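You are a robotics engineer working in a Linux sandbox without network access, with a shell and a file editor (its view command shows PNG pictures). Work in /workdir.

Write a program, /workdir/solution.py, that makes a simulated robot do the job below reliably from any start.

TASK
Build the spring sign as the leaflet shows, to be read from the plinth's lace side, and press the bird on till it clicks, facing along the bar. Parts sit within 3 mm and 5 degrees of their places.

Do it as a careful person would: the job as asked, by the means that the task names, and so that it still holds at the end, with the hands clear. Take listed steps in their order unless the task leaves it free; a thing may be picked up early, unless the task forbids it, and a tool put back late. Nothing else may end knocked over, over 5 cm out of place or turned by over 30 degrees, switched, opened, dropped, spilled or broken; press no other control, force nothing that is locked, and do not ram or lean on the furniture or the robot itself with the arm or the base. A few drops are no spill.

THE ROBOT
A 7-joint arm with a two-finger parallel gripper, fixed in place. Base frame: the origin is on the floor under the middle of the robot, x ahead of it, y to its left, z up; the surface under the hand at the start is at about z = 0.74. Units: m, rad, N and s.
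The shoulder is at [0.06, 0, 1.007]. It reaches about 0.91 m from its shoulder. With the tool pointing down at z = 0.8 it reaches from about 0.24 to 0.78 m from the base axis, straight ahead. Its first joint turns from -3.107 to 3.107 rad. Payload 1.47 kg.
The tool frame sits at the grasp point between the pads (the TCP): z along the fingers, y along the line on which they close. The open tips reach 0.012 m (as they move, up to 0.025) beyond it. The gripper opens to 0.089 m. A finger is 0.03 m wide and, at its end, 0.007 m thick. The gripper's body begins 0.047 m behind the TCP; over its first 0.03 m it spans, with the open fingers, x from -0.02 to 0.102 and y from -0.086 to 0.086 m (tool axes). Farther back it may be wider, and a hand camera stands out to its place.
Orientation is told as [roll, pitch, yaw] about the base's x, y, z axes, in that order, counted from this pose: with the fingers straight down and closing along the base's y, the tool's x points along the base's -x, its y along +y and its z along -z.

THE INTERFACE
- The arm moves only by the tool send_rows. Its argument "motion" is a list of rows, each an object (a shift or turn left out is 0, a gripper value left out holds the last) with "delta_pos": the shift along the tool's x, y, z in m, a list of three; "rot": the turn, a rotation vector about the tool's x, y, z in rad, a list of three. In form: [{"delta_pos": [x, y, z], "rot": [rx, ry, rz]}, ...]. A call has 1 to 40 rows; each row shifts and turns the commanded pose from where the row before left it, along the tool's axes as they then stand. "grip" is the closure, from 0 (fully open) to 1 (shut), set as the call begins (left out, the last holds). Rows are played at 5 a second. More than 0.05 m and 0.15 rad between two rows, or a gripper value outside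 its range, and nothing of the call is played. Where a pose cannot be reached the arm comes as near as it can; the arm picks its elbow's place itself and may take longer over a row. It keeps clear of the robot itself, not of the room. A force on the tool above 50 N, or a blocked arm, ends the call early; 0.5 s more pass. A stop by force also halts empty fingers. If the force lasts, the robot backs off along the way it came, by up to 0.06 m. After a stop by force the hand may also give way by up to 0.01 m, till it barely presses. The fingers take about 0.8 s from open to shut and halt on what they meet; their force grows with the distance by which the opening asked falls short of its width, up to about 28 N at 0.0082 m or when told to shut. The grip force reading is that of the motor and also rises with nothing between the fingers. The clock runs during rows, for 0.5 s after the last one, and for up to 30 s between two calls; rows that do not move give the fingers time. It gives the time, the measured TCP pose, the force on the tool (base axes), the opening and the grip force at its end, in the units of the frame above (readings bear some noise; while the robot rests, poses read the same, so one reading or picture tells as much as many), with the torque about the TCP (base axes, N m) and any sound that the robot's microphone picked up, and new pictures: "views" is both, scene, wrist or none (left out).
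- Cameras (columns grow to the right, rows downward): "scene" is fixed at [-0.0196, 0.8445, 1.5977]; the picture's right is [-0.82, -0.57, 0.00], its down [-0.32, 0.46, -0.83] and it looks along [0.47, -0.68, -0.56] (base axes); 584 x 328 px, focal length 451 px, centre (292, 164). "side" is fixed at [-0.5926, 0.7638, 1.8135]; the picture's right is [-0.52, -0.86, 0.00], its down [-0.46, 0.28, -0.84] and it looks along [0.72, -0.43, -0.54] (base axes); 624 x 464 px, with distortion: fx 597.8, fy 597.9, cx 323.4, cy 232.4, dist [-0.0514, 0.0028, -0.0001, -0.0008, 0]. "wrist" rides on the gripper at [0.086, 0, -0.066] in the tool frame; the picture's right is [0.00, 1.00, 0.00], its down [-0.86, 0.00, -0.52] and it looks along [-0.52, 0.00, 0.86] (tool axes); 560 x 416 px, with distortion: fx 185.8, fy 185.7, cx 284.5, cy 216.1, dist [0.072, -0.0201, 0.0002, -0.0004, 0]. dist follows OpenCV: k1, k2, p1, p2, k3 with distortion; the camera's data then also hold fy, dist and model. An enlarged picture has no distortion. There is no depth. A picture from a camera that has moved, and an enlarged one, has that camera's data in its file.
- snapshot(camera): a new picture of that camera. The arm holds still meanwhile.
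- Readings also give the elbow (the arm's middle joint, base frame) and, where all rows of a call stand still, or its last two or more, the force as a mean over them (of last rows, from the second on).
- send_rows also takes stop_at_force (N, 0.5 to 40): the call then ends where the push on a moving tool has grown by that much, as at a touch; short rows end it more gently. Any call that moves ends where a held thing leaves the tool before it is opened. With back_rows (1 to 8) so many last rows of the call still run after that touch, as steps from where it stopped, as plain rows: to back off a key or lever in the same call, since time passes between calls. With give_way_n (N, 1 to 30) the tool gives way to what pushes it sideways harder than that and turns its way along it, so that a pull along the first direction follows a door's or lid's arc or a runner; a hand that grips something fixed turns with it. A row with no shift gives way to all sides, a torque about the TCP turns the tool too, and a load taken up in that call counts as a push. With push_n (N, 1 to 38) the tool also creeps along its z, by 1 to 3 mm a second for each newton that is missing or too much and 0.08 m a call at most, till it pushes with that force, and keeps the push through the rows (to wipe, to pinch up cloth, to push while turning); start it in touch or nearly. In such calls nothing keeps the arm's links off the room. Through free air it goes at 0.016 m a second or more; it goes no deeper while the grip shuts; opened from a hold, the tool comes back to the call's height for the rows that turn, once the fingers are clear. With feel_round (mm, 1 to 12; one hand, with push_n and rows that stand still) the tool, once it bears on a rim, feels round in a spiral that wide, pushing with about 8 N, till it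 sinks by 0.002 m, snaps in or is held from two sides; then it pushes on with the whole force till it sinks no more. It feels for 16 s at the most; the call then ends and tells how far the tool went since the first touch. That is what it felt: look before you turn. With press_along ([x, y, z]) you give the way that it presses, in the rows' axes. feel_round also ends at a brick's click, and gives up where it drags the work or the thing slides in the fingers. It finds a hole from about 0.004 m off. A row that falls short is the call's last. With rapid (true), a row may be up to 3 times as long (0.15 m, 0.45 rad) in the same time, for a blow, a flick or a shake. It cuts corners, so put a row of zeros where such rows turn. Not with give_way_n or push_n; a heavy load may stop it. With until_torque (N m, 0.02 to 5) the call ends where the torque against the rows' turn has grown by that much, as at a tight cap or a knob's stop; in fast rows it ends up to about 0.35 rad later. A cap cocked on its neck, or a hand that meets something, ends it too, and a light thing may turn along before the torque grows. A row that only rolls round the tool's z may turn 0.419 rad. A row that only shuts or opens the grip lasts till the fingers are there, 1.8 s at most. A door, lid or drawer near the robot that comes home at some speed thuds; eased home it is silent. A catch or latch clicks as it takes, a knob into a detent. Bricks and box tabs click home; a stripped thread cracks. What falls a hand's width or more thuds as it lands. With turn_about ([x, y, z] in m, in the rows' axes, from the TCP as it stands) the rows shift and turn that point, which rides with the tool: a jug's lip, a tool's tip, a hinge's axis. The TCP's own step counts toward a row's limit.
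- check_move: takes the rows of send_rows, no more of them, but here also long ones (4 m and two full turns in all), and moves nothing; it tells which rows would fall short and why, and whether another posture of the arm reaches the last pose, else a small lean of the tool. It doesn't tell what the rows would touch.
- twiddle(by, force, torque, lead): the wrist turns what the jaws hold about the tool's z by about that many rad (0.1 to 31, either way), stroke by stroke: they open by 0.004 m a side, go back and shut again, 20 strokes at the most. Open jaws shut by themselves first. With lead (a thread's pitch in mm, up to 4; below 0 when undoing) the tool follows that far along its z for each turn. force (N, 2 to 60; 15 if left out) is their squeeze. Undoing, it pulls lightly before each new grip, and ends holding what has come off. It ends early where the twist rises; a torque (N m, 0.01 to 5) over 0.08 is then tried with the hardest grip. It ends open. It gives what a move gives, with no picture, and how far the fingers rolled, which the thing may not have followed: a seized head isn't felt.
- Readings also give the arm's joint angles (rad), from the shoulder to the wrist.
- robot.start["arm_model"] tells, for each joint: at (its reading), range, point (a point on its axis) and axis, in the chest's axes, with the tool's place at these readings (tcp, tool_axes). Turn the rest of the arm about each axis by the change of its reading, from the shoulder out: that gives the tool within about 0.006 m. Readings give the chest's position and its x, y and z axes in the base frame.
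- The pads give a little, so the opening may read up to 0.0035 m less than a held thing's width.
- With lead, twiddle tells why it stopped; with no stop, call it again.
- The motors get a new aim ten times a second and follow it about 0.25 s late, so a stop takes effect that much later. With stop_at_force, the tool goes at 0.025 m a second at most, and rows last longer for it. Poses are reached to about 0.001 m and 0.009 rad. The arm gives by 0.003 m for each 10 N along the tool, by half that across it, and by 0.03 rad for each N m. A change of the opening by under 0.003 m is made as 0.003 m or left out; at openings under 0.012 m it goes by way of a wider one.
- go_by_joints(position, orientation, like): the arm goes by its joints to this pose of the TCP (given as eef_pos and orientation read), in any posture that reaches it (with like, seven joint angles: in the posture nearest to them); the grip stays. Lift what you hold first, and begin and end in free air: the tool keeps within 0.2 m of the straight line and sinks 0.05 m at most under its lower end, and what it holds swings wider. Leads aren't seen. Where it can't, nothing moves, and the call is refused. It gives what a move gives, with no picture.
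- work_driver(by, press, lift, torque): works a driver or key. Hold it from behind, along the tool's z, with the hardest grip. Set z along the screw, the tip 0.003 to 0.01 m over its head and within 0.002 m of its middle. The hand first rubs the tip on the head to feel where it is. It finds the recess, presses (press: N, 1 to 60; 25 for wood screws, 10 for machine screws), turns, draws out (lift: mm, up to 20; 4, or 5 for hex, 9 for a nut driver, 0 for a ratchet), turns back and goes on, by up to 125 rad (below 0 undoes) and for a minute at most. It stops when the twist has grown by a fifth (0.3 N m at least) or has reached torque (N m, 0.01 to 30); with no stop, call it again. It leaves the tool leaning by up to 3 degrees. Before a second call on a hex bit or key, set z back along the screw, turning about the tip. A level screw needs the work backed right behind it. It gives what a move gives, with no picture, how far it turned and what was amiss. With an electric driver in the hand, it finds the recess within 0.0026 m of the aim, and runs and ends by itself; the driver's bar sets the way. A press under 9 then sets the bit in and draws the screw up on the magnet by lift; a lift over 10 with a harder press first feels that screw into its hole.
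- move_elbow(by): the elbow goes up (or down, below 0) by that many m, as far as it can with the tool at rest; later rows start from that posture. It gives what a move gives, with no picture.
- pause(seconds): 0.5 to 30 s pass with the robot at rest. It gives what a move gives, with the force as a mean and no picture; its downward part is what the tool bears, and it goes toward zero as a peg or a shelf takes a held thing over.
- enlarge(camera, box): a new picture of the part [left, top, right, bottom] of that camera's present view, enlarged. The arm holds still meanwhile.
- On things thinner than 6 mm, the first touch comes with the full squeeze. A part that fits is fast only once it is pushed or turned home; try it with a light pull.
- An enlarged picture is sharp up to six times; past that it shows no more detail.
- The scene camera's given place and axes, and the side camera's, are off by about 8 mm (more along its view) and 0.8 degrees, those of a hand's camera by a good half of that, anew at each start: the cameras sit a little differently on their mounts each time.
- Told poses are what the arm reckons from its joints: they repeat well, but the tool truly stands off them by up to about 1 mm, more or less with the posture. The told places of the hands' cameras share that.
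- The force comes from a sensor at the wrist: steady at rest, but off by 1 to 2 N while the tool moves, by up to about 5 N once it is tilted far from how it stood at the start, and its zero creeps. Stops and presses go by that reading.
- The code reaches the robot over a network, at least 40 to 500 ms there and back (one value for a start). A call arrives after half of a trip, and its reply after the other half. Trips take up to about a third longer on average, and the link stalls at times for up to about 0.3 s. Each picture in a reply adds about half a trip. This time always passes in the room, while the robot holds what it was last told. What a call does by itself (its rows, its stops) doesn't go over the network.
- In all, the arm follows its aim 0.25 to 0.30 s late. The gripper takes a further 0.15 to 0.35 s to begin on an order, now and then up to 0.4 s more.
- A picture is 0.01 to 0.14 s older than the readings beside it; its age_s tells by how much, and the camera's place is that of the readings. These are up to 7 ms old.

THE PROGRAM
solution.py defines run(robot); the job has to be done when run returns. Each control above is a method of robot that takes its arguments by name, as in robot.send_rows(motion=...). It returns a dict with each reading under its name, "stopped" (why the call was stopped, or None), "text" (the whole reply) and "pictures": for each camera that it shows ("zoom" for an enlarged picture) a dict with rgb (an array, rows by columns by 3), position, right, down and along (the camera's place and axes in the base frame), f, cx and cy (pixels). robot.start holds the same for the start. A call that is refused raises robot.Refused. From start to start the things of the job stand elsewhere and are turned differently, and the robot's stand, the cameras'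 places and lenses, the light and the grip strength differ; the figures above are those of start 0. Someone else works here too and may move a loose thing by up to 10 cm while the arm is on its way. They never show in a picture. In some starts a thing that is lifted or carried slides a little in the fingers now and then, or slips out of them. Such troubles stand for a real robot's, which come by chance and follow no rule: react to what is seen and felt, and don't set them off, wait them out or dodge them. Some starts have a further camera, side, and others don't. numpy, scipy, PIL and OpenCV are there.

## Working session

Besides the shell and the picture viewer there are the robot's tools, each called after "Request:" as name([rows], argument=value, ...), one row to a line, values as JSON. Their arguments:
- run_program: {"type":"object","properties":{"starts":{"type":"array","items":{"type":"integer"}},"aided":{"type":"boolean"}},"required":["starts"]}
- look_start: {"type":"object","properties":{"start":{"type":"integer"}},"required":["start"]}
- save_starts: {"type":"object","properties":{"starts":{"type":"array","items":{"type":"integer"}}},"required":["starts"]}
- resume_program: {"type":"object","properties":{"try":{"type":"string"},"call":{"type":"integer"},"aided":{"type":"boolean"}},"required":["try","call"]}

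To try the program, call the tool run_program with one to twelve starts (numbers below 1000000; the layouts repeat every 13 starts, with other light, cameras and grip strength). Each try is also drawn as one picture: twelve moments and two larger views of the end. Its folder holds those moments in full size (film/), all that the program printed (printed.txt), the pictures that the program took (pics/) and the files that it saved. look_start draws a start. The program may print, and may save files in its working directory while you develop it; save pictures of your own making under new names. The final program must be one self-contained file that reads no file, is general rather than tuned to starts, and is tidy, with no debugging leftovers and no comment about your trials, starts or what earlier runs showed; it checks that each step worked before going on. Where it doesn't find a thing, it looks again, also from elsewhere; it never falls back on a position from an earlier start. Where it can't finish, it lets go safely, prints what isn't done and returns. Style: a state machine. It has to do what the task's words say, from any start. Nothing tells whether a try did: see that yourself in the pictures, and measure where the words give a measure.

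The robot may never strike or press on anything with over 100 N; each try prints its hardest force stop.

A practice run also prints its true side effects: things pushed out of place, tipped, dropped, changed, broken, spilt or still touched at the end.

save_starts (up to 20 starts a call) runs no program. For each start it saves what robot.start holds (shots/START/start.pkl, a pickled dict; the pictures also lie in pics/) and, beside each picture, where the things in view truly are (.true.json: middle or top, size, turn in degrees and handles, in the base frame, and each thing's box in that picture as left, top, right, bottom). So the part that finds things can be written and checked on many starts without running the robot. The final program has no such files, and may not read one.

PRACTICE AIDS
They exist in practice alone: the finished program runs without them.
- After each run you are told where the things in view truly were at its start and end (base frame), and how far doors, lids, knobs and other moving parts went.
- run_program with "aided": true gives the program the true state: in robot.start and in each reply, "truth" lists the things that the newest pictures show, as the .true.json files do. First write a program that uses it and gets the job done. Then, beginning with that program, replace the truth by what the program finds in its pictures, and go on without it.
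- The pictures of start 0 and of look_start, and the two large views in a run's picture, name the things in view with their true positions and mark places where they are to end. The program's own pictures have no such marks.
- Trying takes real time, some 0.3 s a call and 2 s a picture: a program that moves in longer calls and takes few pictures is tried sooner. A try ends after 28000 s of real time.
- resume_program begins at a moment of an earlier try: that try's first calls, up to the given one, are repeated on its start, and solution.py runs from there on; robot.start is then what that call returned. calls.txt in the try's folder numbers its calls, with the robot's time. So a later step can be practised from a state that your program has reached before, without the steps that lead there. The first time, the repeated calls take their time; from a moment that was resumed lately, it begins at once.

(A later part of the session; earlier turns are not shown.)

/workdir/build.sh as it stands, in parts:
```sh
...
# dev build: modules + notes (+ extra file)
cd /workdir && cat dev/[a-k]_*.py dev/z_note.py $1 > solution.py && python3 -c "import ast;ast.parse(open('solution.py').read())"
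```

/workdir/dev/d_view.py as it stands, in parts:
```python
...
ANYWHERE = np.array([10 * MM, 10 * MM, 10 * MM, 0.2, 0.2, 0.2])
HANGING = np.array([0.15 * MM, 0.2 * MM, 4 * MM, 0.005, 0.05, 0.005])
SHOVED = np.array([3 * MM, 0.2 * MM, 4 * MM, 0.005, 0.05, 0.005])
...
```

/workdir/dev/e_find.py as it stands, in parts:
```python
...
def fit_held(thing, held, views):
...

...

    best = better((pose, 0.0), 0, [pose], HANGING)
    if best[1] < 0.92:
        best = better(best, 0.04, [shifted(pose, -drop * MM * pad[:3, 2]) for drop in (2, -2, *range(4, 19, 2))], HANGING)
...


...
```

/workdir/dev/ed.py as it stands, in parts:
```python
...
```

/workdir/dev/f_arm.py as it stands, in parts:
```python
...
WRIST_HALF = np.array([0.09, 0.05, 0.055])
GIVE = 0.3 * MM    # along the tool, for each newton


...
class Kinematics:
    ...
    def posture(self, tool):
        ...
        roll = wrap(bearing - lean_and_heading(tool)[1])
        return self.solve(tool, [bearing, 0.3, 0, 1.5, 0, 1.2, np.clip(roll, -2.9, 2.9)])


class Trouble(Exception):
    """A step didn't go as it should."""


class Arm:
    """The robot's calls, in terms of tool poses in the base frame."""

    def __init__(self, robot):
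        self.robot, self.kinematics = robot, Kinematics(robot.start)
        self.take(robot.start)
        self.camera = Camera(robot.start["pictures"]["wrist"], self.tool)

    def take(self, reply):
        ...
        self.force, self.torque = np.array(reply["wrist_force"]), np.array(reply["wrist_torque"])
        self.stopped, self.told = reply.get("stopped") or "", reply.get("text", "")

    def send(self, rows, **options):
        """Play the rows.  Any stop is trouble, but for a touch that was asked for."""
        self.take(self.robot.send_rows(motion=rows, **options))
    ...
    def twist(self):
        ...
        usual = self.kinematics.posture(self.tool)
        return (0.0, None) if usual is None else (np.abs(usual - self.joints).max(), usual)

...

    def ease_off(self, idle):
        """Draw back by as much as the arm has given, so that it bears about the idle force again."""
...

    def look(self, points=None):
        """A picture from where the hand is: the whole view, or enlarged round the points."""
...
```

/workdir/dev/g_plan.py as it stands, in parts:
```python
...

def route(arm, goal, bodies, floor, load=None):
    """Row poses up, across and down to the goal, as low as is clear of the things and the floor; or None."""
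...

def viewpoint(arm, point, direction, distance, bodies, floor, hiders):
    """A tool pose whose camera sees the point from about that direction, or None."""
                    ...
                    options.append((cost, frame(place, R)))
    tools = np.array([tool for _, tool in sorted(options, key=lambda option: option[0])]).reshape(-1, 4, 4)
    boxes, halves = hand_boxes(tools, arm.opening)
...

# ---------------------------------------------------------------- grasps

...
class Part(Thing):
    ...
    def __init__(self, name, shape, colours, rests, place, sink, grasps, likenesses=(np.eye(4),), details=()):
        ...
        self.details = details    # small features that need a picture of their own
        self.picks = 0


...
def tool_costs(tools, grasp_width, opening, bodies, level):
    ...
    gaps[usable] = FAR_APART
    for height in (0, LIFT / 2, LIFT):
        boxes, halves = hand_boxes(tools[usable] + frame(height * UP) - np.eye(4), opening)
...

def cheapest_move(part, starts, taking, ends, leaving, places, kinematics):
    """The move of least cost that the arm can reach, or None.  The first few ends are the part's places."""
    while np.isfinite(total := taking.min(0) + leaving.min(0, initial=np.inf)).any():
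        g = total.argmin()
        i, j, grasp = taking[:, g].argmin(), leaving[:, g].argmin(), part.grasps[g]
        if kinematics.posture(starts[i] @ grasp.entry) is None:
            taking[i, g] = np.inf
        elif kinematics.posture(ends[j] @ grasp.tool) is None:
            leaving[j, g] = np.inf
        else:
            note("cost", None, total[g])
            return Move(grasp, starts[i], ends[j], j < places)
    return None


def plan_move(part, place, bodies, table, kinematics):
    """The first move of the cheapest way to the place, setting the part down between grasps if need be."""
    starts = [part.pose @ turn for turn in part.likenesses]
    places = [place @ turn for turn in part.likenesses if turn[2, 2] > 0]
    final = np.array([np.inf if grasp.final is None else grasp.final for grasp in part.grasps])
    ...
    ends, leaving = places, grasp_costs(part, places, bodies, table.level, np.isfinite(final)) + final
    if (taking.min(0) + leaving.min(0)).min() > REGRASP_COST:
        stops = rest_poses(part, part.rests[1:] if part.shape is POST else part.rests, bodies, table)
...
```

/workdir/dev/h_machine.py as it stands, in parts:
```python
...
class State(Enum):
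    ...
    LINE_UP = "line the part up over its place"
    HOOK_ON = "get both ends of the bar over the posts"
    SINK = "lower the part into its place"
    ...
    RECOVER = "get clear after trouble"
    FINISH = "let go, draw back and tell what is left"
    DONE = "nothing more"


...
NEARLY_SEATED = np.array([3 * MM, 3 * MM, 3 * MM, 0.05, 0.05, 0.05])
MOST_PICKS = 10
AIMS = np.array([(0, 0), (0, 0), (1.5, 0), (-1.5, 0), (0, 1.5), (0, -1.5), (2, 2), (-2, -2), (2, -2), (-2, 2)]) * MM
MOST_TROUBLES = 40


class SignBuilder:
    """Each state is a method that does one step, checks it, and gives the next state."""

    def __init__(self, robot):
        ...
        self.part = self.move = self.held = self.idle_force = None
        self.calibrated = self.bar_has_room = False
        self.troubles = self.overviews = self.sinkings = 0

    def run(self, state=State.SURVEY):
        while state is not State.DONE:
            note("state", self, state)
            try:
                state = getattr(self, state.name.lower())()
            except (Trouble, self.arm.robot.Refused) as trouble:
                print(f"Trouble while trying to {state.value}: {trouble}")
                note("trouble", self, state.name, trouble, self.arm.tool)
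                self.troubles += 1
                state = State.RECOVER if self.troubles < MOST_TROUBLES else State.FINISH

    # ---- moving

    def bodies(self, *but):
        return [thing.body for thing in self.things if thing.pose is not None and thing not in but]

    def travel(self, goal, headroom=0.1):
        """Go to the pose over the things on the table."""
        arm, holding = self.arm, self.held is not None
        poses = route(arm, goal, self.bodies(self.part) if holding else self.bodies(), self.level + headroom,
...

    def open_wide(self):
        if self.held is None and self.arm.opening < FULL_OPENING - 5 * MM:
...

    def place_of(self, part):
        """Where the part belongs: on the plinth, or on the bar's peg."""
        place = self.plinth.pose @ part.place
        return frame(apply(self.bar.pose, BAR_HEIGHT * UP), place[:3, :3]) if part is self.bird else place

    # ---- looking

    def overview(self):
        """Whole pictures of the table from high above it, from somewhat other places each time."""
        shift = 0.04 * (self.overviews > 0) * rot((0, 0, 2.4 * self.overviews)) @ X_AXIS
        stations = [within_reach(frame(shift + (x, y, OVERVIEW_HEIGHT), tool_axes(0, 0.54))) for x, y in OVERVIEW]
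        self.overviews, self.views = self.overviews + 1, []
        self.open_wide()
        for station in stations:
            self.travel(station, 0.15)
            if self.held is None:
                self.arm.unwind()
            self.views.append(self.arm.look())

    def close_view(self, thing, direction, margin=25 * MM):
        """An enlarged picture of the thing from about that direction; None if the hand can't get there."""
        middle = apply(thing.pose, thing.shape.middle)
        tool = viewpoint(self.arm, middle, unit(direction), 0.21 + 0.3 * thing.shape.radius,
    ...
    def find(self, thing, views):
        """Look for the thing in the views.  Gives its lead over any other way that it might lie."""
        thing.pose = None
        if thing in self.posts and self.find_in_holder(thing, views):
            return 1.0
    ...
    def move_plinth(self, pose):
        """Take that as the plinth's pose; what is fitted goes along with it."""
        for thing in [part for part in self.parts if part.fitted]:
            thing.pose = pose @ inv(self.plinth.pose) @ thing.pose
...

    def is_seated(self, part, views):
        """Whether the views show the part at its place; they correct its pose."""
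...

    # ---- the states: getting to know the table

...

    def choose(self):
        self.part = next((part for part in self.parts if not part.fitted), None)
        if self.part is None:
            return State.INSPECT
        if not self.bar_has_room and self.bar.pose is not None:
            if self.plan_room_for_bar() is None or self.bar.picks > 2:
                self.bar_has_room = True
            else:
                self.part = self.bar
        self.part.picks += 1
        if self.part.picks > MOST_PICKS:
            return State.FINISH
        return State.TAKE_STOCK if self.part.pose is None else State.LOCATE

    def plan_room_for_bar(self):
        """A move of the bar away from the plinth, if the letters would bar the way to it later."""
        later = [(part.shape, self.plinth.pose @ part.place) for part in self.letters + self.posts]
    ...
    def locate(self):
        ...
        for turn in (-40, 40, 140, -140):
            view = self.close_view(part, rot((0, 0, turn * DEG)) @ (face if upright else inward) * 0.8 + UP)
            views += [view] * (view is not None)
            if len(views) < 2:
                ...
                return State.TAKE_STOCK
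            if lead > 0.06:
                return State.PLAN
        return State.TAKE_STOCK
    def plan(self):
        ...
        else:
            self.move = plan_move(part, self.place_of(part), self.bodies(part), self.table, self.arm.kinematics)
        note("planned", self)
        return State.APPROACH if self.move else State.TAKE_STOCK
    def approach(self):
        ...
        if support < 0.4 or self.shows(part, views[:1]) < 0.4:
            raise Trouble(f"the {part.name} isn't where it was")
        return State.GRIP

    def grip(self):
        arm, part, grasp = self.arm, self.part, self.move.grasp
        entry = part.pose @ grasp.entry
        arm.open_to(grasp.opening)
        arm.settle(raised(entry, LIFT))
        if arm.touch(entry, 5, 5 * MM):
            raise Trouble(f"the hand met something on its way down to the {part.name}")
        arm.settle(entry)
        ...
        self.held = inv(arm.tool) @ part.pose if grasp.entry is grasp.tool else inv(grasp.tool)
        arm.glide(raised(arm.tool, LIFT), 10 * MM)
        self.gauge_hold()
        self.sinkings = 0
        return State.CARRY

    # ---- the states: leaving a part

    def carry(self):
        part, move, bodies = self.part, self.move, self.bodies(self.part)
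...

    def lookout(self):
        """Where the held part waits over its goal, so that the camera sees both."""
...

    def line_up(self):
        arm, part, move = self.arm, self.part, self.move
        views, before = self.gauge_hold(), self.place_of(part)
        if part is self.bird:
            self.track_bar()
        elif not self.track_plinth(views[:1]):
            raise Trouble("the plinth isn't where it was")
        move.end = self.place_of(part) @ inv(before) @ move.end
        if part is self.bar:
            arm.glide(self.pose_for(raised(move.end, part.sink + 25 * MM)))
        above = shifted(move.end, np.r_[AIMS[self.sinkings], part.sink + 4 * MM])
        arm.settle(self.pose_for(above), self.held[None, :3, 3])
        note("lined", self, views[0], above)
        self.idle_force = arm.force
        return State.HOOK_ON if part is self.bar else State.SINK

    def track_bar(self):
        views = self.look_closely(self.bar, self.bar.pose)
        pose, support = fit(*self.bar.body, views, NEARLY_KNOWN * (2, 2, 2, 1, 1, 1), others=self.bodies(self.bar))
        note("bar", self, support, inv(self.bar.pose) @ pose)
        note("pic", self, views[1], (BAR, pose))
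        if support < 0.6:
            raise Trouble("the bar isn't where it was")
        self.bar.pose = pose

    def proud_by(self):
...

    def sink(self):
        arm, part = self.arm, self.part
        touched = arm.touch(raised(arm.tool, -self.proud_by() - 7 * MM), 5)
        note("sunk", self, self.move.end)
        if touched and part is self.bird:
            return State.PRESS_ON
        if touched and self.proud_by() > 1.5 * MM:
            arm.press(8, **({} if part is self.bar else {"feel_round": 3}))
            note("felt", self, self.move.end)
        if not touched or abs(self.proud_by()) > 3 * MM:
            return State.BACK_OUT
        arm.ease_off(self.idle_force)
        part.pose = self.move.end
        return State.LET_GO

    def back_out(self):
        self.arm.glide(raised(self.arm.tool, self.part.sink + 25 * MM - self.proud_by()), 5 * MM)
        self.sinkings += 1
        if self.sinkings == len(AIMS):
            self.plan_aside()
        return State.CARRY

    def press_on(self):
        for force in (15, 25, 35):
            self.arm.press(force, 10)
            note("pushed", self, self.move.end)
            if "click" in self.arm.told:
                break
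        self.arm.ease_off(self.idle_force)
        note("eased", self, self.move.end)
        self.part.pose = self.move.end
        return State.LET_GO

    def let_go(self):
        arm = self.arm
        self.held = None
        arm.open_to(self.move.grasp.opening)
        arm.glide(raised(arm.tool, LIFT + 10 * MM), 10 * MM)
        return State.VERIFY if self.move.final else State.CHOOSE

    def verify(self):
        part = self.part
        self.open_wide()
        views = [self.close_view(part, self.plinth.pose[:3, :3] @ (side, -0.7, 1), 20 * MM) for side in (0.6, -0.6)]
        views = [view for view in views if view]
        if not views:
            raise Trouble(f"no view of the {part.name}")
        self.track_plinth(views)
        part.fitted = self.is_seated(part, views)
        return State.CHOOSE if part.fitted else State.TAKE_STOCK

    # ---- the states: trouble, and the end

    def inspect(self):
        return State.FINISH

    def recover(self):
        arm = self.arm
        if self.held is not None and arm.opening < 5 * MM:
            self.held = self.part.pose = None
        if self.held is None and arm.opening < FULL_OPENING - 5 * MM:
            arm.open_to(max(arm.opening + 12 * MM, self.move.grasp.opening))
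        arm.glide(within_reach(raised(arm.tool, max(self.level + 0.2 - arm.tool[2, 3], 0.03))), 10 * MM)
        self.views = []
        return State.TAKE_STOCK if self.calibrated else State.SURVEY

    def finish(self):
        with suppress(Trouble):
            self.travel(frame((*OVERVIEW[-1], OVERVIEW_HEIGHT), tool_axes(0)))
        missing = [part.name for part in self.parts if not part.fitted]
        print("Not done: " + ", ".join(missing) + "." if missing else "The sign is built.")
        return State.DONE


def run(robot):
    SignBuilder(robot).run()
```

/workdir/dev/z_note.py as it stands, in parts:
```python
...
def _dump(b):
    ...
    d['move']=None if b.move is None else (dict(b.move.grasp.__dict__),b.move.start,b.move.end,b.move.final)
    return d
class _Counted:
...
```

View /workdir/v/a.png

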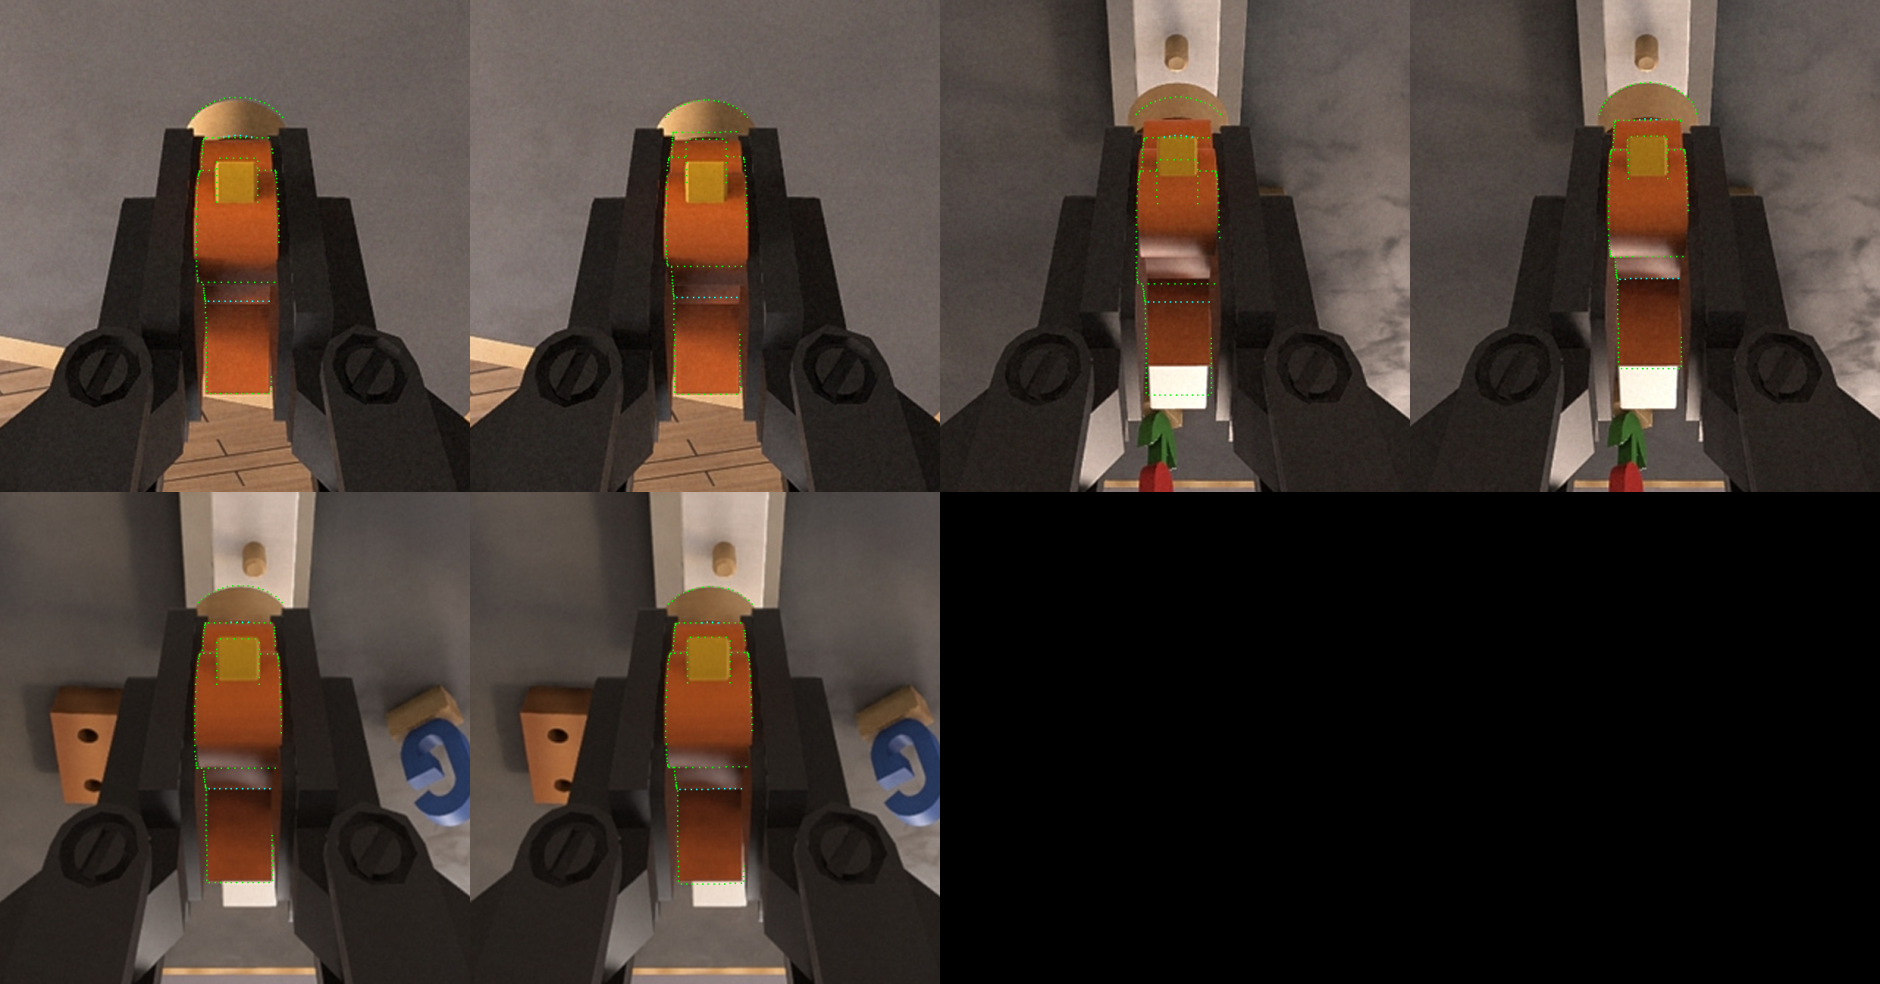

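```bash
cd /workdir && python3 - <<'E'
exec(open('dev/ed.py').read())
sub('dev/e_find.py','''    best = better((pose, 0.0), 0, [pose], HANGING)
''','''    best = better(better((pose, 0.0), 0, [pose], SLID), 0, [pose], HANGING)
''')
sub('dev/d_view.py','''HANGING = np''','''SLID = np.array([0.15 * MM, 0.2 * MM, 4 * MM, 0.002, 0.002, 0.002])
HANGING = np''')

# ---- arm
sub('dev/f_arm.py','''GIVE = 0.3 * MM    # along the tool, for each newton
''','')
sub('dev/f_arm.py','''        return self.solve(tool, [bearing, 0.3, 0, 1.5, 0, 1.2, np.clip(roll, -2.9, 2.9)])
''','''        return self.solve(tool, [bearing, 0.3, 0, 1.5, 0, 1.2, np.clip(roll, -2.9, 2.9)])

    def strain(self, tool):
        """How near the pose brings shoulder or wrist to flipping over, from 0 up; infinite if out of reach."""
        joints = self.posture(tool)
        return np.inf if joints is None else max(0.1 - joints[1], 0) + max(0.4 - joints[5], 0)

    def can_follow(self, poses, joints):
        for pose in poses:
            before, joints = joints, self.solve(pose, joints)
            if joints is None or np.abs(joints - before).max() > 0.7:
                return False
        return True
''')
sub('dev/f_arm.py','''        self.robot, self.kinematics = robot, Kinematics(robot.start)
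''','''        self.robot, self.kinematics, self.clicks = robot, Kinematics(robot.start), 0
''')
sub('dev/f_arm.py','''        self.stopped, self.told = reply.get("stopped") or "", reply.get("text", "")
''','''        self.stopped, self.told = reply.get("stopped") or "", reply.get("text", "")
        heard = [line for line in self.told.splitlines() if line.startswith("heard")]
        self.clicks += any(sound in line for line in heard for sound in ("snap", "click"))
''')
sub('dev/f_arm.py','''np.abs(usual - self.joints).max(), usual)''','''np.abs(usual - self.joints)[:6].max(), usual)''')
between('dev/f_arm.py','    def ease_off(','    def look(','''    def bear_down(self, upright, depth):
        """Aim that much deeper, and take back the sideways drift from the upright pose that a load brings."""
        self.glide(raised(upright, self.tool[2, 3] - depth - upright[2, 3]))

    def ease_off(self, upright, idle):
        """Draw back till the tool bears about the idle force again."""
        for _ in range(25):
            if self.force[2] - idle[2] < 2.5:
                break
            self.bear_down(upright, -2.5 * MM)

''')
between('dev/g_plan.py','def route(','def viewpoint(','''def routes(arm, goal, bodies, floor, load=None):
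    """For each way of turning, row poses up, across and down to the goal, as low as clears things and floor."""
    start = arm.tool
    turn = wrap(lean_and_heading(goal)[1] - lean_and_heading(start)[1])
    roll = arm.joints[6] + bearing_of(goal[:3, 3]) - bearing_of(start[:3, 3])
    spins = sorted(turn + 2 * np.pi * np.array([-1, 0, 1]), key=lambda s: max(abs(roll - s), 3.0) + 0.01 * abs(s))
    for spin in spins[:2]:
        for height in np.arange(min(start[2, 3], goal[2, 3]), max(start[2, 3], 1.2), 25 * MM):
            a, b = (within_reach(raised(T, height - T[2, 3])) if height > T[2, 3] else T for T in (start, goal))
            boxes, halves = hand_boxes([a] + swept(a, b, spin), arm.opening, load)
            if lowest_points(boxes, halves).min() > floor and box_gaps(boxes, halves, bodies).min() > 18 * MM:
                yield swept(start, a, 0) * (a is not start) + swept(a, b, spin) + swept(b, goal, 0) * (b is not goal)
                break


''')
between('dev/g_plan.py','''    tools = np.array([tool for _, tool in sorted(options''','''# ---------------------------------------------------------------- grasps''','''    costs, tools = np.array([cost for cost, _ in options]), np.array([tool for _, tool in options]).reshape(-1, 4, 4)
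    boxes, halves = hand_boxes(tools, arm.opening)
    free = np.flatnonzero((wrist_links(tools)[1] < WRIST_REACH - 10 * MM) & (lowest_points(boxes, halves) > floor))
    best, least = None, np.inf
    for k in sorted(free[box_gaps(boxes[free], halves, bodies) > 25 * MM], key=costs.item):
        if costs[k] < least and (cost := costs[k] + 3 * arm.kinematics.strain(tools[k])) < least:
            best, least = tools[k], cost
    return best


''')
between('dev/g_plan.py','def cheapest_move(','def plan_move(','''def cheapest_move(part, starts, taking, ends, leaving, places, kinematics):
    """The move of least cost that the arm can reach, or None.  The first few ends are the part's places."""
    checked = set()
    while np.isfinite(total := taking.min(0) + leaving.min(0, initial=np.inf)).any():
        g = total.argmin()
        i, j, grasp = taking[:, g].argmin(), leaving[:, g].argmin(), part.grasps[g]
        if ("taking", i, g) not in checked:
            checked.add(("taking", i, g))
            taking[i, g] += 2 * kinematics.strain(starts[i] @ grasp.entry)
        elif ("leaving", j, g) not in checked:
            checked.add(("leaving", j, g))
            leaving[j, g] += 2 * kinematics.strain(ends[j] @ grasp.tool)
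        else:
            note("cost", None, total[g])
            return Move(grasp, starts[i], ends[j], j < places)
    return None


''')
sub('dev/g_plan.py','''def plan_move(part, place, bodies, table, kinematics):''','''def plan_move(part, place, bodies, table, kinematics, direct=False):''')
sub('dev/g_plan.py','''    if (taking.min(0) + leaving.min(0)).min() > REGRASP_COST:''','''    if not direct and (taking.min(0) + leaving.min(0)).min() > REGRASP_COST:''')
sub('dev/z_note.py','''    return d
class _Counted''','''    d['arm']=(b.arm.tool,b.arm.joints,b.arm.opening);d['all']={k:v for k,v in b.__dict__.items() if isinstance(v,(bool,int,float))}
    return d
class _Counted''')
E
OMP_NUM_THREADS=1 python3 dev/t16.py post,bird 016 8,1 | cut -c1-150 | grep -E '^1|^8 (9|10|26)'; grep -n "heard" -r runs/016_start8/*.txt | head -3
```

```text
8 96 right 0.95 (-0.0 -0.0  0.4|-1.2) 0.0s | 0.95 (-0.0 -0.0|-0.0) | 0.95 (-0.1  0.1|-0.0) | 0.95 ( 0.2 -0.2| 0.1) | 0.81 ( 1.5 -1.7| 6.3)
8 104 right 0.94 ( 0.0  0.0  1.5| 1.6) 0.1s | 0.94 ( 0.0 -0.0| 0.0) | 0.94 (-0.0  0.0| 0.0) | 0.70 ( 0.2 -9.0| 1.8) | 0.91 ( 1.6 -1.3| 0.6)
8 260 bird 0.99 (-0.0  0.2 -0.8|-0.7) 0.0s | 0.99 (-0.0  0.0|-0.0) | 0.99 (-0.1  0.1|-0.1) | 0.99 ( 0.1 -0.1| 0.0) | 0.98 ( 0.9 -0.7| 0.0)
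8 262 bird 0.95 ( 0.0  0.1 -0.2|-0.1) 0.0s | 0.95 ( 0.1  0.1|-0.5) | 0.95 ( 0.0  0.1|-0.6) | 0.95 ( 0.2 -0.1|-0.5) | 0.94 ( 1.1 -0.8|-0.2)
1 42 left  0.91 ( 0.1 -0.0  0.0|-0.3) 0.3s | 0.91 ( 0.1 -0.1| 0.0) | 0.90 ( 0.0 -0.0| 0.0) | 0.75 ( 0.2  5.9| 1.7) | 0.64 ( 1.3 -4.9| 7.3)
1 46 left  0.97 ( 0.1  0.1 -0.0|-0.1) 0.0s | 0.96 ( 0.2 -0.2| 0.1) | 0.94 ( 0.1 -0.1| 0.0) | 0.73 ( 0.3  4.9| 1.4) | 0.83 ( 1.5 -1.8| 6.8)
1 71 right 0.93 ( 0.1  0.0 -0.2|-0.4) 0.0s | 0.93 ( 0.1 -0.1| 0.0) | 0.93 ( 0.0 -0.0| 0.0) | 0.52 ( 0.2  5.0| 1.4) | 0.60 ( 1.6 -1.4| 2.4)
1 74 right 0.84 ( 0.1  0.0  0.1|-0.2) 0.3s | 0.85 ( 0.1 -0.1| 0.0) | 0.83 ( 0.0  0.0| 0.0) | 0.85 ( 0.3 -0.2| 0.1) | 0.80 (-2.3 -6.4|-3.0)
1 143 bird 0.98 ( 0.3 -0.6  0.4| 0.1) 0.0s | 0.97 ( 0.2  0.1| 0.5) | 0.98 ( 0.1  0.1| 0.6) | 0.97 ( 0.2  0.0| 0.5) | 0.98 ( 0.9 -0.6| 0.1)
1 145 bird 0.99 ( 0.1  0.0 -0.0| 0.0) 0.0s | 0.99 ( 0.0  0.0| 0.1) | 0.99 (-0.0  0.0| 0.1) | 0.99 ( 0.1 -0.0| 0.1) | 0.99 ( 0.8 -0.7|-0.3)
1 170 bird 0.98 (-0.2  0.5 -0.1| 0.6) 0.0s | 0.99 (-0.1  0.0|-0.4) | 0.98 (-0.1 -0.1|-0.1) | 0.98 (-0.1  0.1|-0.4) | 0.98 ( 0.1  0.2| 0.2)
1 174 bird 0.96 ( 0.1  0.1  0.1|-0.0) 0.0s | 0.95 ( 0.1 -0.1|-0.3) | 0.95 ( 0.0 -0.1|-0.3) | 0.97 ( 0.1 -0.0|-0.3) | 0.98 ( 1.0  0.3| 1.4)
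1 212 bird 0.86 ( 0.2 -0.2  0.5|-0.0) 0.2s | 0.85 ( 0.1 -0.1|-0.1) | 0.81 ( 0.1 -2.4|-4.9) | 0.97 ( 0.3 -0.3|-0.0) | 0.96 ( 1.1 -1.1| 0.1)
1 214 bird 0.96 ( 0.1  0.1 -5.1|-0.1) 0.1s | 0.98 ( 0.1 -0.1| 0.0) | 0.96 ( 0.0 -0.0| 0.0) | 0.98 ( 0.2 -0.2| 0.1) | 0.98 ( 1.0 -1.0| 0.2)
runs/016_start8/notes.txt:119:237 c269 pushed bird: off (0.7 5.1 -0.2 | 0.8 -0.4 -0.3) F [-0.5  0.  24.6]  ['heard: snap']
```

```bash
cd /workdir && python3 - <<'E'
exec(open('dev/ed.py').read())
H='dev/h_machine.py'
sub(H,'''    HOOK_ON = "get both''','''    STRAIGHTEN = "straighten a part that sits askew in its place"
    HOOK_ON = "get both''')
between(H,'MOST_PICKS = 10','class SignBuilder','''AIMS = np.array([(0, 0), (0, 0), (1.5, 0), (-1.5, 0), (0, 1.5), (0, -1.5), (2, 2), (-2, -2), (2, -2), (-2, 2)]) * MM
HARDEST_PRESS = 38
FRESH_STARTS = (State.TAKE_STOCK, State.PLAN, State.RECOVER)
PATIENCE = 30    # so many fresh starts may go by before one more part is fitted


''')
between(H,'''        self.calibrated = self.bar_has_room''','''    # ---- moving''','''        self.calibrated = self.bar_has_room = False
        self.tries = self.most_fitted = self.overviews = self.sinkings = self.bar_shifts = 0
        self.inspected, self.doubted = [], set()

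    def run(self, state=State.SURVEY):
        while state is not State.FINISH and self.tries < PATIENCE:
            note("state", self, state)
            self.tries += state in FRESH_STARTS
            try:
                state = getattr(self, state.name.lower())()
            except (Trouble, self.arm.robot.Refused) as trouble:
                print(f"Trouble while trying to {state.value}: {trouble}")
                note("trouble", self, state.name, trouble, self.arm.tool)
                state = State.RECOVER
            if len(self.fitted()) > self.most_fitted:
                self.most_fitted, self.tries = len(self.fitted()), 0
        self.finish()

    def fitted(self):
        return [part for part in self.parts if part.fitted]

''')
sub(H,'''    FINISH = "let go, draw back and tell what is left"
    DONE = "nothing more"
''','''    FINISH = "let go, draw back and tell what is left"
''')
between(H,'    def travel(','    def open_wide','''    def ways_to(self, goal, headroom):
        """The clear ways to the pose, and those of them that the joints can follow."""
        arm, holding = self.arm, self.held is not None
        ways = list(routes(arm, goal, self.bodies(self.part) if holding else self.bodies(), self.level + headroom,
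                           (self.part.shape, self.held) if holding else None))
        return ways, (way for way in ways if arm.kinematics.can_follow(way, arm.joints))

    def unwind(self):
        """Go high over the near side of the table, and bring the joints back to their usual posture there."""
        ways, smooth = self.ways_to(station(*OVERVIEW[-1]), 0.15)
        if ways:
            self.arm.follow(next(smooth, ways[0]))
            self.arm.unwind()
        note("unwound", self, self.arm.joints)

    def travel(self, goal, headroom=0.1):
        """Go to the pose over the things on the table."""
        arm = self.arm
        way = next(self.ways_to(goal, headroom)[1], None)
        if way is None or self.held is None and arm.twist()[0] > 2:
            self.unwind()
            way = next(self.ways_to(goal, headroom)[1], None)
        if way is None:
            raise Trouble("no clear way")
        note("from", self)
        arm.follow(way)
        arm.elbow_up()
        note("went", self, goal)
        if self.held is not None:
            self.part.pose = arm.tool @ self.held
        if apart(arm.tool, goal)[0] > 12 * MM or apart(arm.tool, goal)[1] > 0.1:
            raise Trouble("the arm fell short")

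''')
sub(H,'''class SignBuilder:''','''def station(x, y):
    """A tool pose high over the table, with the camera looking straight down."""
    return within_reach(frame((x, y, OVERVIEW_HEIGHT), tool_axes(0, 0.54)))


class SignBuilder:''')
between(H,'    def place_of(','    # ---- looking','''    def place_of(self, part):
        return self.plinth.pose @ part.place

    def seat_for(self, part):
        """Where the part can go in now: at its place, but for the bird, which follows the bar's peg."""
        place = self.place_of(part)
        return frame(apply(self.bar.pose, BAR_HEIGHT * UP), place[:3, :3]) if part is self.bird else place

    def is_lodged(self, part):
        """Whether the part is in its hole or on its peg, straight or not."""
        x, y, z = apply(inv(self.place_of(part)), part.pose[:3, 3])
        return np.hypot(x, y) < 10 * MM and abs(z) < 0.6 * part.sink and lean_of(part.pose) < 0.2

    def sits_well(self, part):
        middle = frame(part.shape.middle)
        distance, angle = min((apart(self.place_of(part) @ turn @ middle, part.pose @ middle)
                               for turn in part.likenesses), key=lambda gap: gap[1])
        if part.shape is POST:
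            return distance < 3 * MM and lean_of(part.pose) < 1.6 * DEG
        return distance < 2.7 * MM and angle < 4 * DEG and (part is not self.bird or self.arm.clicks > 0)

''')
between(H,'''        shift = 0.04 *''','''    def close_view''','''        shift = 0.04 * (self.overviews > 0) * rot((0, 0, 2.4 * self.overviews)) @ X_AXIS
        self.overviews, self.views = self.overviews + 1, []
        self.open_wide()
        for spot in OVERVIEW:
            with suppress(Trouble):
                self.travel(station(*(spot + shift[:2])), 0.15)
                self.views.append(self.arm.look())
        if len(self.views) < 3:
            raise Trouble("too few views of the table")

''')
sub(H,'''        thing.pose = None
        if thing in self.posts and''','''        if thing in self.parts and self.measure_seat(thing, views) > 0.7 and self.shows(thing, views) > 0.45:
            return 1.0
        thing.pose = None
        if thing in self.posts and''')
sub(H,"for thing in [part for part in self.parts if part.fitted]:","for thing in self.fitted():")
between(H,'    def is_seated(','    # ---- the states: getting to know','''    def measure_seat(self, part, views):
        """Take the part to be at its place, or proud or leaning there, and measure it.  Gives the support."""
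        place = self.place_of(part)
        root = raised(place, PLINTH_TOP - HOLE_DEPTH - part.place[2, 3])
        guesses = [raised(place, share * part.sink) for share in (0, 0.25, 0.5, 0.75, 1)]
        guesses += [root @ turned(x * DEG, y * DEG) @ inv(root) @ place for x, y in product((0, 2.3, -2.3), repeat=2)][1:]
        doubt = NEARLY_SEATED * (1, 1, 1, 1, 1, 0.001 if part.shape is POST else 1)
        part.pose, support = fit_from(part.shape, guesses, views, doubt, 0.8, others=self.bodies(part))
        return support

    def has_gone(self, thing, view):
        """Whether the view shows that the thing is no longer where it was."""
        hidden = view.covered(self.bodies(thing)) | ~view.clear_of_hand
        shown = np.concatenate([view.mask(colour)[(view.outline(prisms, thing.pose) > 0) & ~hidden]
                                for colour, prisms in thing.painted.items()])
        return len(shown) > 120 and shown.mean() < 0.25

''')
between(H,'    def choose(','    def plan_room_for_bar','''    def choose(self):
        part = self.part = next((part for part in self.parts if not part.fitted), None)
        if part in (self.bar, None) and self.inspected != self.fitted():
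            return State.INSPECT
        if part is None:
            return State.FINISH
        if not self.bar_has_room and self.bar.pose is not None:
            self.bar_has_room = self.bar_shifts > 2 or self.plan_room_for_bar() is None
            if not self.bar_has_room:
                part = self.part = self.bar
                self.bar_shifts += 1
        if part.pose is None:
            return State.TAKE_STOCK
        return State.VERIFY if self.is_lodged(part) else State.LOCATE

''')
sub(H,'''            self.move = plan_move(part, self.place_of(part), self.bodies(part), self.table, self.arm.kinematics)
''','''            self.move = plan_move(part, self.seat_for(part), self.bodies(part), self.table, self.arm.kinematics,
                                  direct=self.is_lodged(part))
''')
sub(H,'''            raise Trouble(f"the {part.name} isn't where it was")
        return State.GRIP
''','''            raise Trouble(f"the {part.name} isn't where it was")
        wide = self.arm.look()
        note("data", self, "wide", [wide], None)
        for thing in (self.bar, self.holder, self.bird, *self.letters):
            near = thing.pose is not None and apart(thing.pose, part.pose)[0] < 0.15 + thing.shape.radius
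            if near and not thing.fitted and (thing, part) not in self.doubted and self.has_gone(thing, wide):
                self.doubted.add((thing, part))
                raise Trouble(f"the {thing.name} isn't where it was")
        return State.GRIP
''')
sub(H,'''        arm.glide(raised(arm.tool, LIFT), 10 * MM)
        self.gauge_hold()
        self.sinkings = 0
        return State.CARRY
''','''        self.sinkings = 0
        if self.move.final and self.is_lodged(part):
            return State.STRAIGHTEN
        arm.glide(raised(arm.tool, LIFT), 10 * MM)
        self.gauge_hold()
        return State.CARRY
''')
between(H,'    def carry(','    def lookout','''    def aim_at(self, place):
        """End the move at the place, turned the way that was planned."""
        move = self.move
        move.end = min((place @ turn for turn in self.part.likenesses), key=lambda T: apart(T, move.end)[1])

    def carry(self):
        part, move, bodies = self.part, self.move, self.bodies(self.part)
        if move.final:
            self.aim_at(self.seat_for(part))
        if plan_leaving(move.grasp, self.held, [move.end], bodies, self.level, self.arm.kinematics) is None:
            self.plan_aside()
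        goal = self.pose_for(self.lookout())
        self.travel(goal, 0.1 if apart(self.arm.tool, goal)[0] > 0.1 else 0.02)
        return State.LINE_UP if move.final else State.SET_DOWN

''')
between(H,'    def line_up(','    def track_bar','''    def line_up(self):
        arm, part, move = self.arm, self.part, self.move
        views = self.gauge_hold()
        if part is self.bird:
            self.track_bar()
            arm.clicks = 0
        elif not self.track_plinth(views[:1]):
            raise Trouble("the plinth isn't where it was")
        self.aim_at(self.seat_for(part))
        if part is self.bar:
            arm.glide(self.pose_for(raised(move.end, part.sink + 25 * MM)))
        above = shifted(move.end, np.r_[AIMS[self.sinkings], part.sink + (4 if part is self.bar else 7) * MM])
        arm.settle(self.pose_for(above), self.held[None, :3, 3])
        note("lined", self, views[0], above)
        self.idle_force = arm.force
        return State.HOOK_ON if part is self.bar else State.SINK

    def straighten(self):
        self.idle_force = self.arm.force
        self.aim_at(self.place_of(self.part))
        self.arm.settle(self.pose_for(raised(self.move.end, self.proud_by() + MM)), self.held[None, :3, 3], 0.8 * MM)
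        note("sunk", self, self.move.end)
        return State.SINK

''')
between(H,'    def sink(','    def back_out','''    def sink(self):
        arm, part = self.arm, self.part
        touched = arm.touch(raised(arm.tool, -self.proud_by() - 11 * MM), 5)
        note("sunk", self, self.move.end)
        slack = (7 if part.shape is POST else 3) * MM
        if touched and self.proud_by() > (slack if part is self.bird else 1.5 * MM):
            arm.press(8, **({"feel_round": 3} if part is not self.bar and self.proud_by() > slack else {}))
            note("felt", self, self.move.end)
        if not touched or self.proud_by() > slack:
            return State.BACK_OUT
        if part is self.bird:
            return State.PRESS_ON
        arm.ease_off(self.upright(), self.idle_force)
        return State.LET_GO

    def upright(self):
        """The tool's pose with the held part at the end of its move."""
        return self.pose_for(self.move.end)

''')
between(H,'    def press_on(','    # ---- the states: trouble','''    def press_on(self):
        arm = self.arm
        for _ in range(25):
            if arm.clicks or arm.force[2] - self.idle_force[2] > HARDEST_PRESS:
                break
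            arm.bear_down(self.upright(), 3 * MM)
            note("pushed", self, self.move.end)
        arm.ease_off(self.upright(), self.idle_force)
        note("eased", self, self.move.end)
        return State.LET_GO

    def let_go(self):
        arm = self.arm
        self.held, self.part.pose = None, self.move.end
        arm.open_to(self.move.grasp.opening)
        arm.glide(raised(arm.tool, LIFT + 10 * MM), 10 * MM)
        return State.CHOOSE

    def views_from_front(self, thing, margin):
        self.open_wide()
        views = [self.close_view(thing, self.plinth.pose[:3, :3] @ (side, -0.7, 1), margin) for side in (0.6, -0.6)]
        if not any(views):
            raise Trouble(f"no view of the {thing.name}")
        return [view for view in views if view]

    def verify(self):
        part = self.part
        views = self.views_from_front(part, 20 * MM)
        self.track_plinth(views)
        note("data", self, "verify", views, None)
        support = self.measure_seat(part, views)
        note("verified", self, views, support, part, self.place_of(part))
        part.fitted = support > 0.45 and self.sits_well(part)
        if part.fitted or support > 0.55:
            return State.CHOOSE if part.fitted else State.PLAN
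        part.pose = None
        return State.TAKE_STOCK

''')
between(H,'    def inspect(','    def recover','''    def inspect(self):
        sign = Thing("sign", PLINTH_AND_POSTS, [])
        sign.pose = self.plinth.pose
        views = self.views_from_front(sign, 25 * MM)
        self.track_plinth(views)
        note("data", self, "inspect", views, None)
        for part in self.fitted():
            pose, support = part.pose, self.measure_seat(part, views)
            note("verified", self, [], support, part, self.place_of(part))
            sound, part.pose = support > 0.45 and self.sits_well(part), pose
            if not sound and (part, self.most_fitted) not in self.doubted:
                self.doubted.add((part, self.most_fitted))
                self.part = part
                return State.VERIFY
        self.inspected = self.fitted()
        return State.CHOOSE

''')
between(H,'    def finish(','def run(robot)','''    def finish(self):
        arm = self.arm
        if self.held is not None:
            with suppress(Trouble, arm.robot.Refused):
                self.plan_aside()
                self.carry()
            with suppress(Trouble, arm.robot.Refused):
                arm.touch(raised(arm.tool, self.level - arm.tool[2, 3]), 3)
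            self.held = None
            arm.open_to(self.move.grasp.opening)
        with suppress(Trouble, arm.robot.Refused):
            self.travel(station(*OVERVIEW[-1]), 0.15)
        missing = [part.name for part in self.parts if not part.fitted]
        print("Not done: " + ", ".join(missing) + "." if missing else "The sign is built.")


''')
sub('dev/g_plan.py','''        self.picks = 0
''','')
sub('dev/g_plan.py','''    for height in (0, LIFT / 2, LIFT):''','''    for height in (0, LIFT / 2, LIFT, 2 * LIFT):''')
E
./build.sh && python3 -c "
import solution" && sed -n '/def close_view/,/def look_at/p' dev/h_machine.py
```

```text
    def close_view(self, thing, direction, margin=25 * MM):
        """An enlarged picture of the thing from about that direction; None if the hand can't get there."""
        middle = apply(thing.pose, thing.shape.middle)
        tool = viewpoint(self.arm, middle, unit(direction), 0.21 + 0.3 * thing.shape.radius,
                         self.bodies(), self.level + 0.11, self.bodies(thing))
        if tool is None:
            return None
        self.travel(tool)
        return self.look_at(*thing.body, margin)

    def look_at(self, shape, pose, margin=8 * MM):
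```

```bash
cd /workdir && python3 - <<'E'
exec(open('dev/ed.py').read())
H='dev/h_machine.py'
between(H,'    def close_view(','    def look_at(','''    def close_view(self, shape, pose, hiders, direction, margin=25 * MM):
        """An enlarged picture of the shape from about that direction, past the hiders; None if there is no such view."""
        tool = viewpoint(self.arm, apply(pose, shape.middle), unit(direction), 0.21 + 0.3 * shape.radius,
                         self.bodies(), self.level + 0.11, hiders)
        if tool is None:
            return None
        self.travel(tool)
        return self.look_at(shape, pose, margin)

    def views_from_front(self, shape, pose, hiders):
        self.open_wide()
        views = [self.close_view(shape, pose, hiders, self.plinth.pose[:3, :3] @ (side, -0.7, 1)) for side in (0.6, -0.6)]
        if not any(views):
            raise Trouble("no view from the front")
        return [view for view in views if view]

''')
between(H,'''    def views_from_front(self, thing, margin)''','    def verify','')
sub(H,"views = self.views_from_front(part, 20 * MM)","views = self.views_from_front(*part.body, self.bodies(part))")
sub(H,'''        sign = Thing("sign", PLINTH_AND_POSTS, [])
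        sign.pose = self.plinth.pose
        views = self.views_from_front(sign, 25 * MM)
''','''        views = self.views_from_front(PLINTH_AND_POSTS, self.plinth.pose, [])
''')
sub(H,'''            view = self.close_view(part, rot((0, 0, turn * DEG)) @ (face if upright else inward) * 0.8 + UP)
''','''            direction = rot((0, 0, turn * DEG)) @ (face if upright else inward) * 0.8 + UP
            view = self.close_view(*part.body, self.bodies(part), direction)
''')
sub(H,'''            if lead > 0.06:
                return State.PLAN''','''            if lead > 0.06:
                return State.VERIFY if self.is_lodged(part) else State.PLAN''')
sub(H,'''        if thing in self.parts and self.measure_seat(thing, views) > 0.7 and self.shows(thing, views) > 0.45:
            return 1.0
        thing.pose = None
''','''        if thing in self.parts and self.calibrated:
            thing.pose = self.place_of(thing)
            if self.shows(thing, views) > 0.3 and self.measure_seat(thing, views) > 0.7 and self.shows(thing, views) > 0.45:
                return 1.0
        thing.pose = None
''')
sub(H,"if thing in self.parts and self.calibrated:","if thing in self.parts:")
E
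cat > mkresume.py <<'E'
"""mkresume.py RUN START CALL [state]: dev build that takes up the builder's state of that moment."""
import sys,pickle,base64,subprocess,zlib
run,start,call=sys.argv[1],sys.argv[2],int(sys.argv[3])
S=pickle.load(open(f'/workdir/runs/{run}_start{start}/states.pkl','rb'))
if call not in S: print([(k,v[0]) for k,v in S.items() if abs(k-call)<25]);sys.exit(1)
name,d=S[call];name=sys.argv[4] if len(sys.argv)>4 else name
extra=sys.argv[5] if len(sys.argv)>5 else ''
open('/workdir/dev/xr.py','w').write(f'''
def run(robot):
    import base64,zlib
    d=_pickle.loads(zlib.decompress(base64.b64decode({base64.b64encode(zlib.compress(pickle.dumps(d)))!r})))
    def init(s,robot):
        s.robot,s.clicks=robot,0;s.kinematics=Kinematics.__new__(Kinematics);s.kinematics.__dict__.update(d['kin'])
        s.camera=Camera.__new__(Camera);s.camera.__dict__.update(d['cam']);s.take(robot.pause(seconds=.5))
    Arm.__init__=init
    _calls[0]={call}
    b=SignBuilder(_Counted(robot))
    for k in('level','calibrated','bar_has_room','overviews','sinkings','held','idle_force'): setattr(b,k,d[k])
    b.__dict__.update(d.get('all',{{}}))
    b.table=Table.__new__(Table);b.table.__dict__.update(d['table'])
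    for t,(p,f,n) in zip(b.things,d['things']): t.pose,t.fitted=p,f
    b.part=None if d['part'] is None else b.things[d['part']]
    if d['move'] is not None:
        g=Grasp.__new__(Grasp);g.__dict__.update(d['move'][0]);b.move=Move(g,*d['move'][1:])
    {extra}
    b.run(State.{name})
''')
subprocess.run(['/workdir/build.sh','dev/xr.py']);print(name)
E
python3 mkresume.py 016 1 217 SINK "b.parts=b.parts[6:]"
```

```text
SINK
```

Request:
resume_program(try="016_start1", call=217)

```text
start 1: the program ran to its end; ended at 443 s after 45 calls; force stops 0; side effects: none; picture: runs/017_start1/film.png
truly, at the start (base frame, m): pink letter middle [0.506, -0.208, 0.782], turned -110.0 degrees; yellow letter middle [0.424, 0.042, 0.782], turned -44.0 degrees; teal letter middle [0.608, -0.35, 0.782], turned 102.0 degrees; wooden tulip middle [0.568, 0.366, 0.783], turned 129.0 degrees; purple letter middle [0.721, -0.316, 0.782], turned -111.0 degrees; blue letter middle [0.551, 0.139, 0.782], turned 9.0 degrees; sign post middle [0.523, 0.265, 0.806], turned -96.0 degrees; sign post middle [0.518, 0.216, 0.806], turned -96.0 degrees; hello bar middle [0.747, -0.071, 0.762], turned -85.0 degrees; wooden bird middle [0.529, -0.416, 0.749], turned 50.0 degrees; post holder middle [0.521, 0.241, 0.752], turned -96.0 degrees
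truly, at the end (base frame, m): pink letter middle [0.506, -0.208, 0.782], turned -110.0 degrees; yellow letter middle [0.424, 0.042, 0.782], turned -44.0 degrees; teal letter middle [0.608, -0.35, 0.782], turned 102.0 degrees; wooden tulip middle [0.568, 0.366, 0.783], turned 129.0 degrees; purple letter middle [0.721, -0.316, 0.782], turned -111.0 degrees; blue letter middle [0.551, 0.139, 0.782], turned 9.0 degrees; sign post middle [0.667, -0.22, 0.816], turned 101.0 degrees; sign post middle [0.607, 0.088, 0.816], turned 101.0 degrees; hello bar middle [0.638, -0.066, 0.884], turned 101.0 degrees; wooden bird middle [0.638, -0.065, 0.92], turned -79.0 degrees; sign plinth middle [0.637, -0.066, 0.756], turned -79.0 degrees; post holder middle [0.521, 0.241, 0.752], turned -96.0 degrees
The sign is built.
```

```bash
cd /workdir && ./nt 017 1 . 160; ./build.sh
```

```text
108 c219 sunk bird: off (-0.1 0.7 0.4 | 0.5 0 -0.4) F [0.1 0.  0.7] touch6  
109 c220 pushed bird: off (0.5 0.2 0.4 | 0.1 0 0.2) F [0.2 0.2 4.4]  
110 c221 pushed bird: off (0.7 0.8 0.3 | 0 0 0.2) F [0.  0.1 8. ]  
111 c222 pushed bird: off (-0.1 0.5 0 | 0.2 -0.1 -0.2) F [ 0.   0.1 11.4]  
112 c223 pushed bird: off (0.2 0.7 -0.1 | 0.1 0 0.2) F [-0.2  0.2 15.1]  
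112 c224 pushed bird: off (0.7 1.2 0 | 0.3 -0.1 0.2) F [-0.1  0.3 18.8]  
113 c225 pushed bird: off (-0.4 0.8 -0.9 | 0.1 0 -0.2) F [ 0.1  0.3 20.4]  ['heard: snap']
119 c232 eased bird: off (-0.4 -1.3 -0.8 | -0.1 0 0) F [0.2 0.2 0.5]  
123 c239 base bird: 0.89 (-0.6 -0.4 -0.2 | 0 0 0)
123 c239 verified bird: sup 0.95 off (0.1 0.7 -0.2 | 0 -0.3 -0.1) #1 #2
125 c243 base : 0.95 (-0.4 0.4 0 | 0 0 0)
125 c243 verified left post: sup 0.83 off (-1.0 1.3 0.3 | -1.2 2.5 0)
128 c247 base left post: 0.96 (0.7 0.4 -0.2 | -0.1 0 0)
128 c247 verified left post: sup 1.00 off (0.4 0.2 0 | -0.2 0 0) #3 #4
132 c252 base : 0.94 (0.3 -0.9 0.1 | 0 0 0)
132 c252 verified left post: sup 0.87 off (1.3 -1.1 0.1 | 0.2 0.5 0)
132 c252 verified right post: sup 1.00 off (1.6 1.4 0 | 0 0.2 0)
132 c252 verified bar: sup 0.97 off (1.5 1.6 -1.7 | -1.7 -0.1 0)
135 c256 base bar: 0.93 (-0.9 0.2 0.4 | 0 0 0.1)
135 c256 verified bar: sup 0.98 off (0.9 1.1 -0.4 | -1.9 0.5 0.5) #5 #6
137 c260 base : 0.93 (0.1 0.3 0 | 0 0 -0.1)
137 c260 verified left post: sup 0.82 off (-0.6 0.5 0.1 | -0.9 1.8 0)
137 c260 verified right post: sup 0.98 off (1.2 1.1 0 | -0.3 0.3 0)
137 c260 verified bar: sup 0.95 off (1.0 1.1 -0.8 | -1.6 0.4 0.4)
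138 c260 verified bird: sup 0.83 off (0.1 0.5 -0.1 | 0.4 -0.4 0.1)
```

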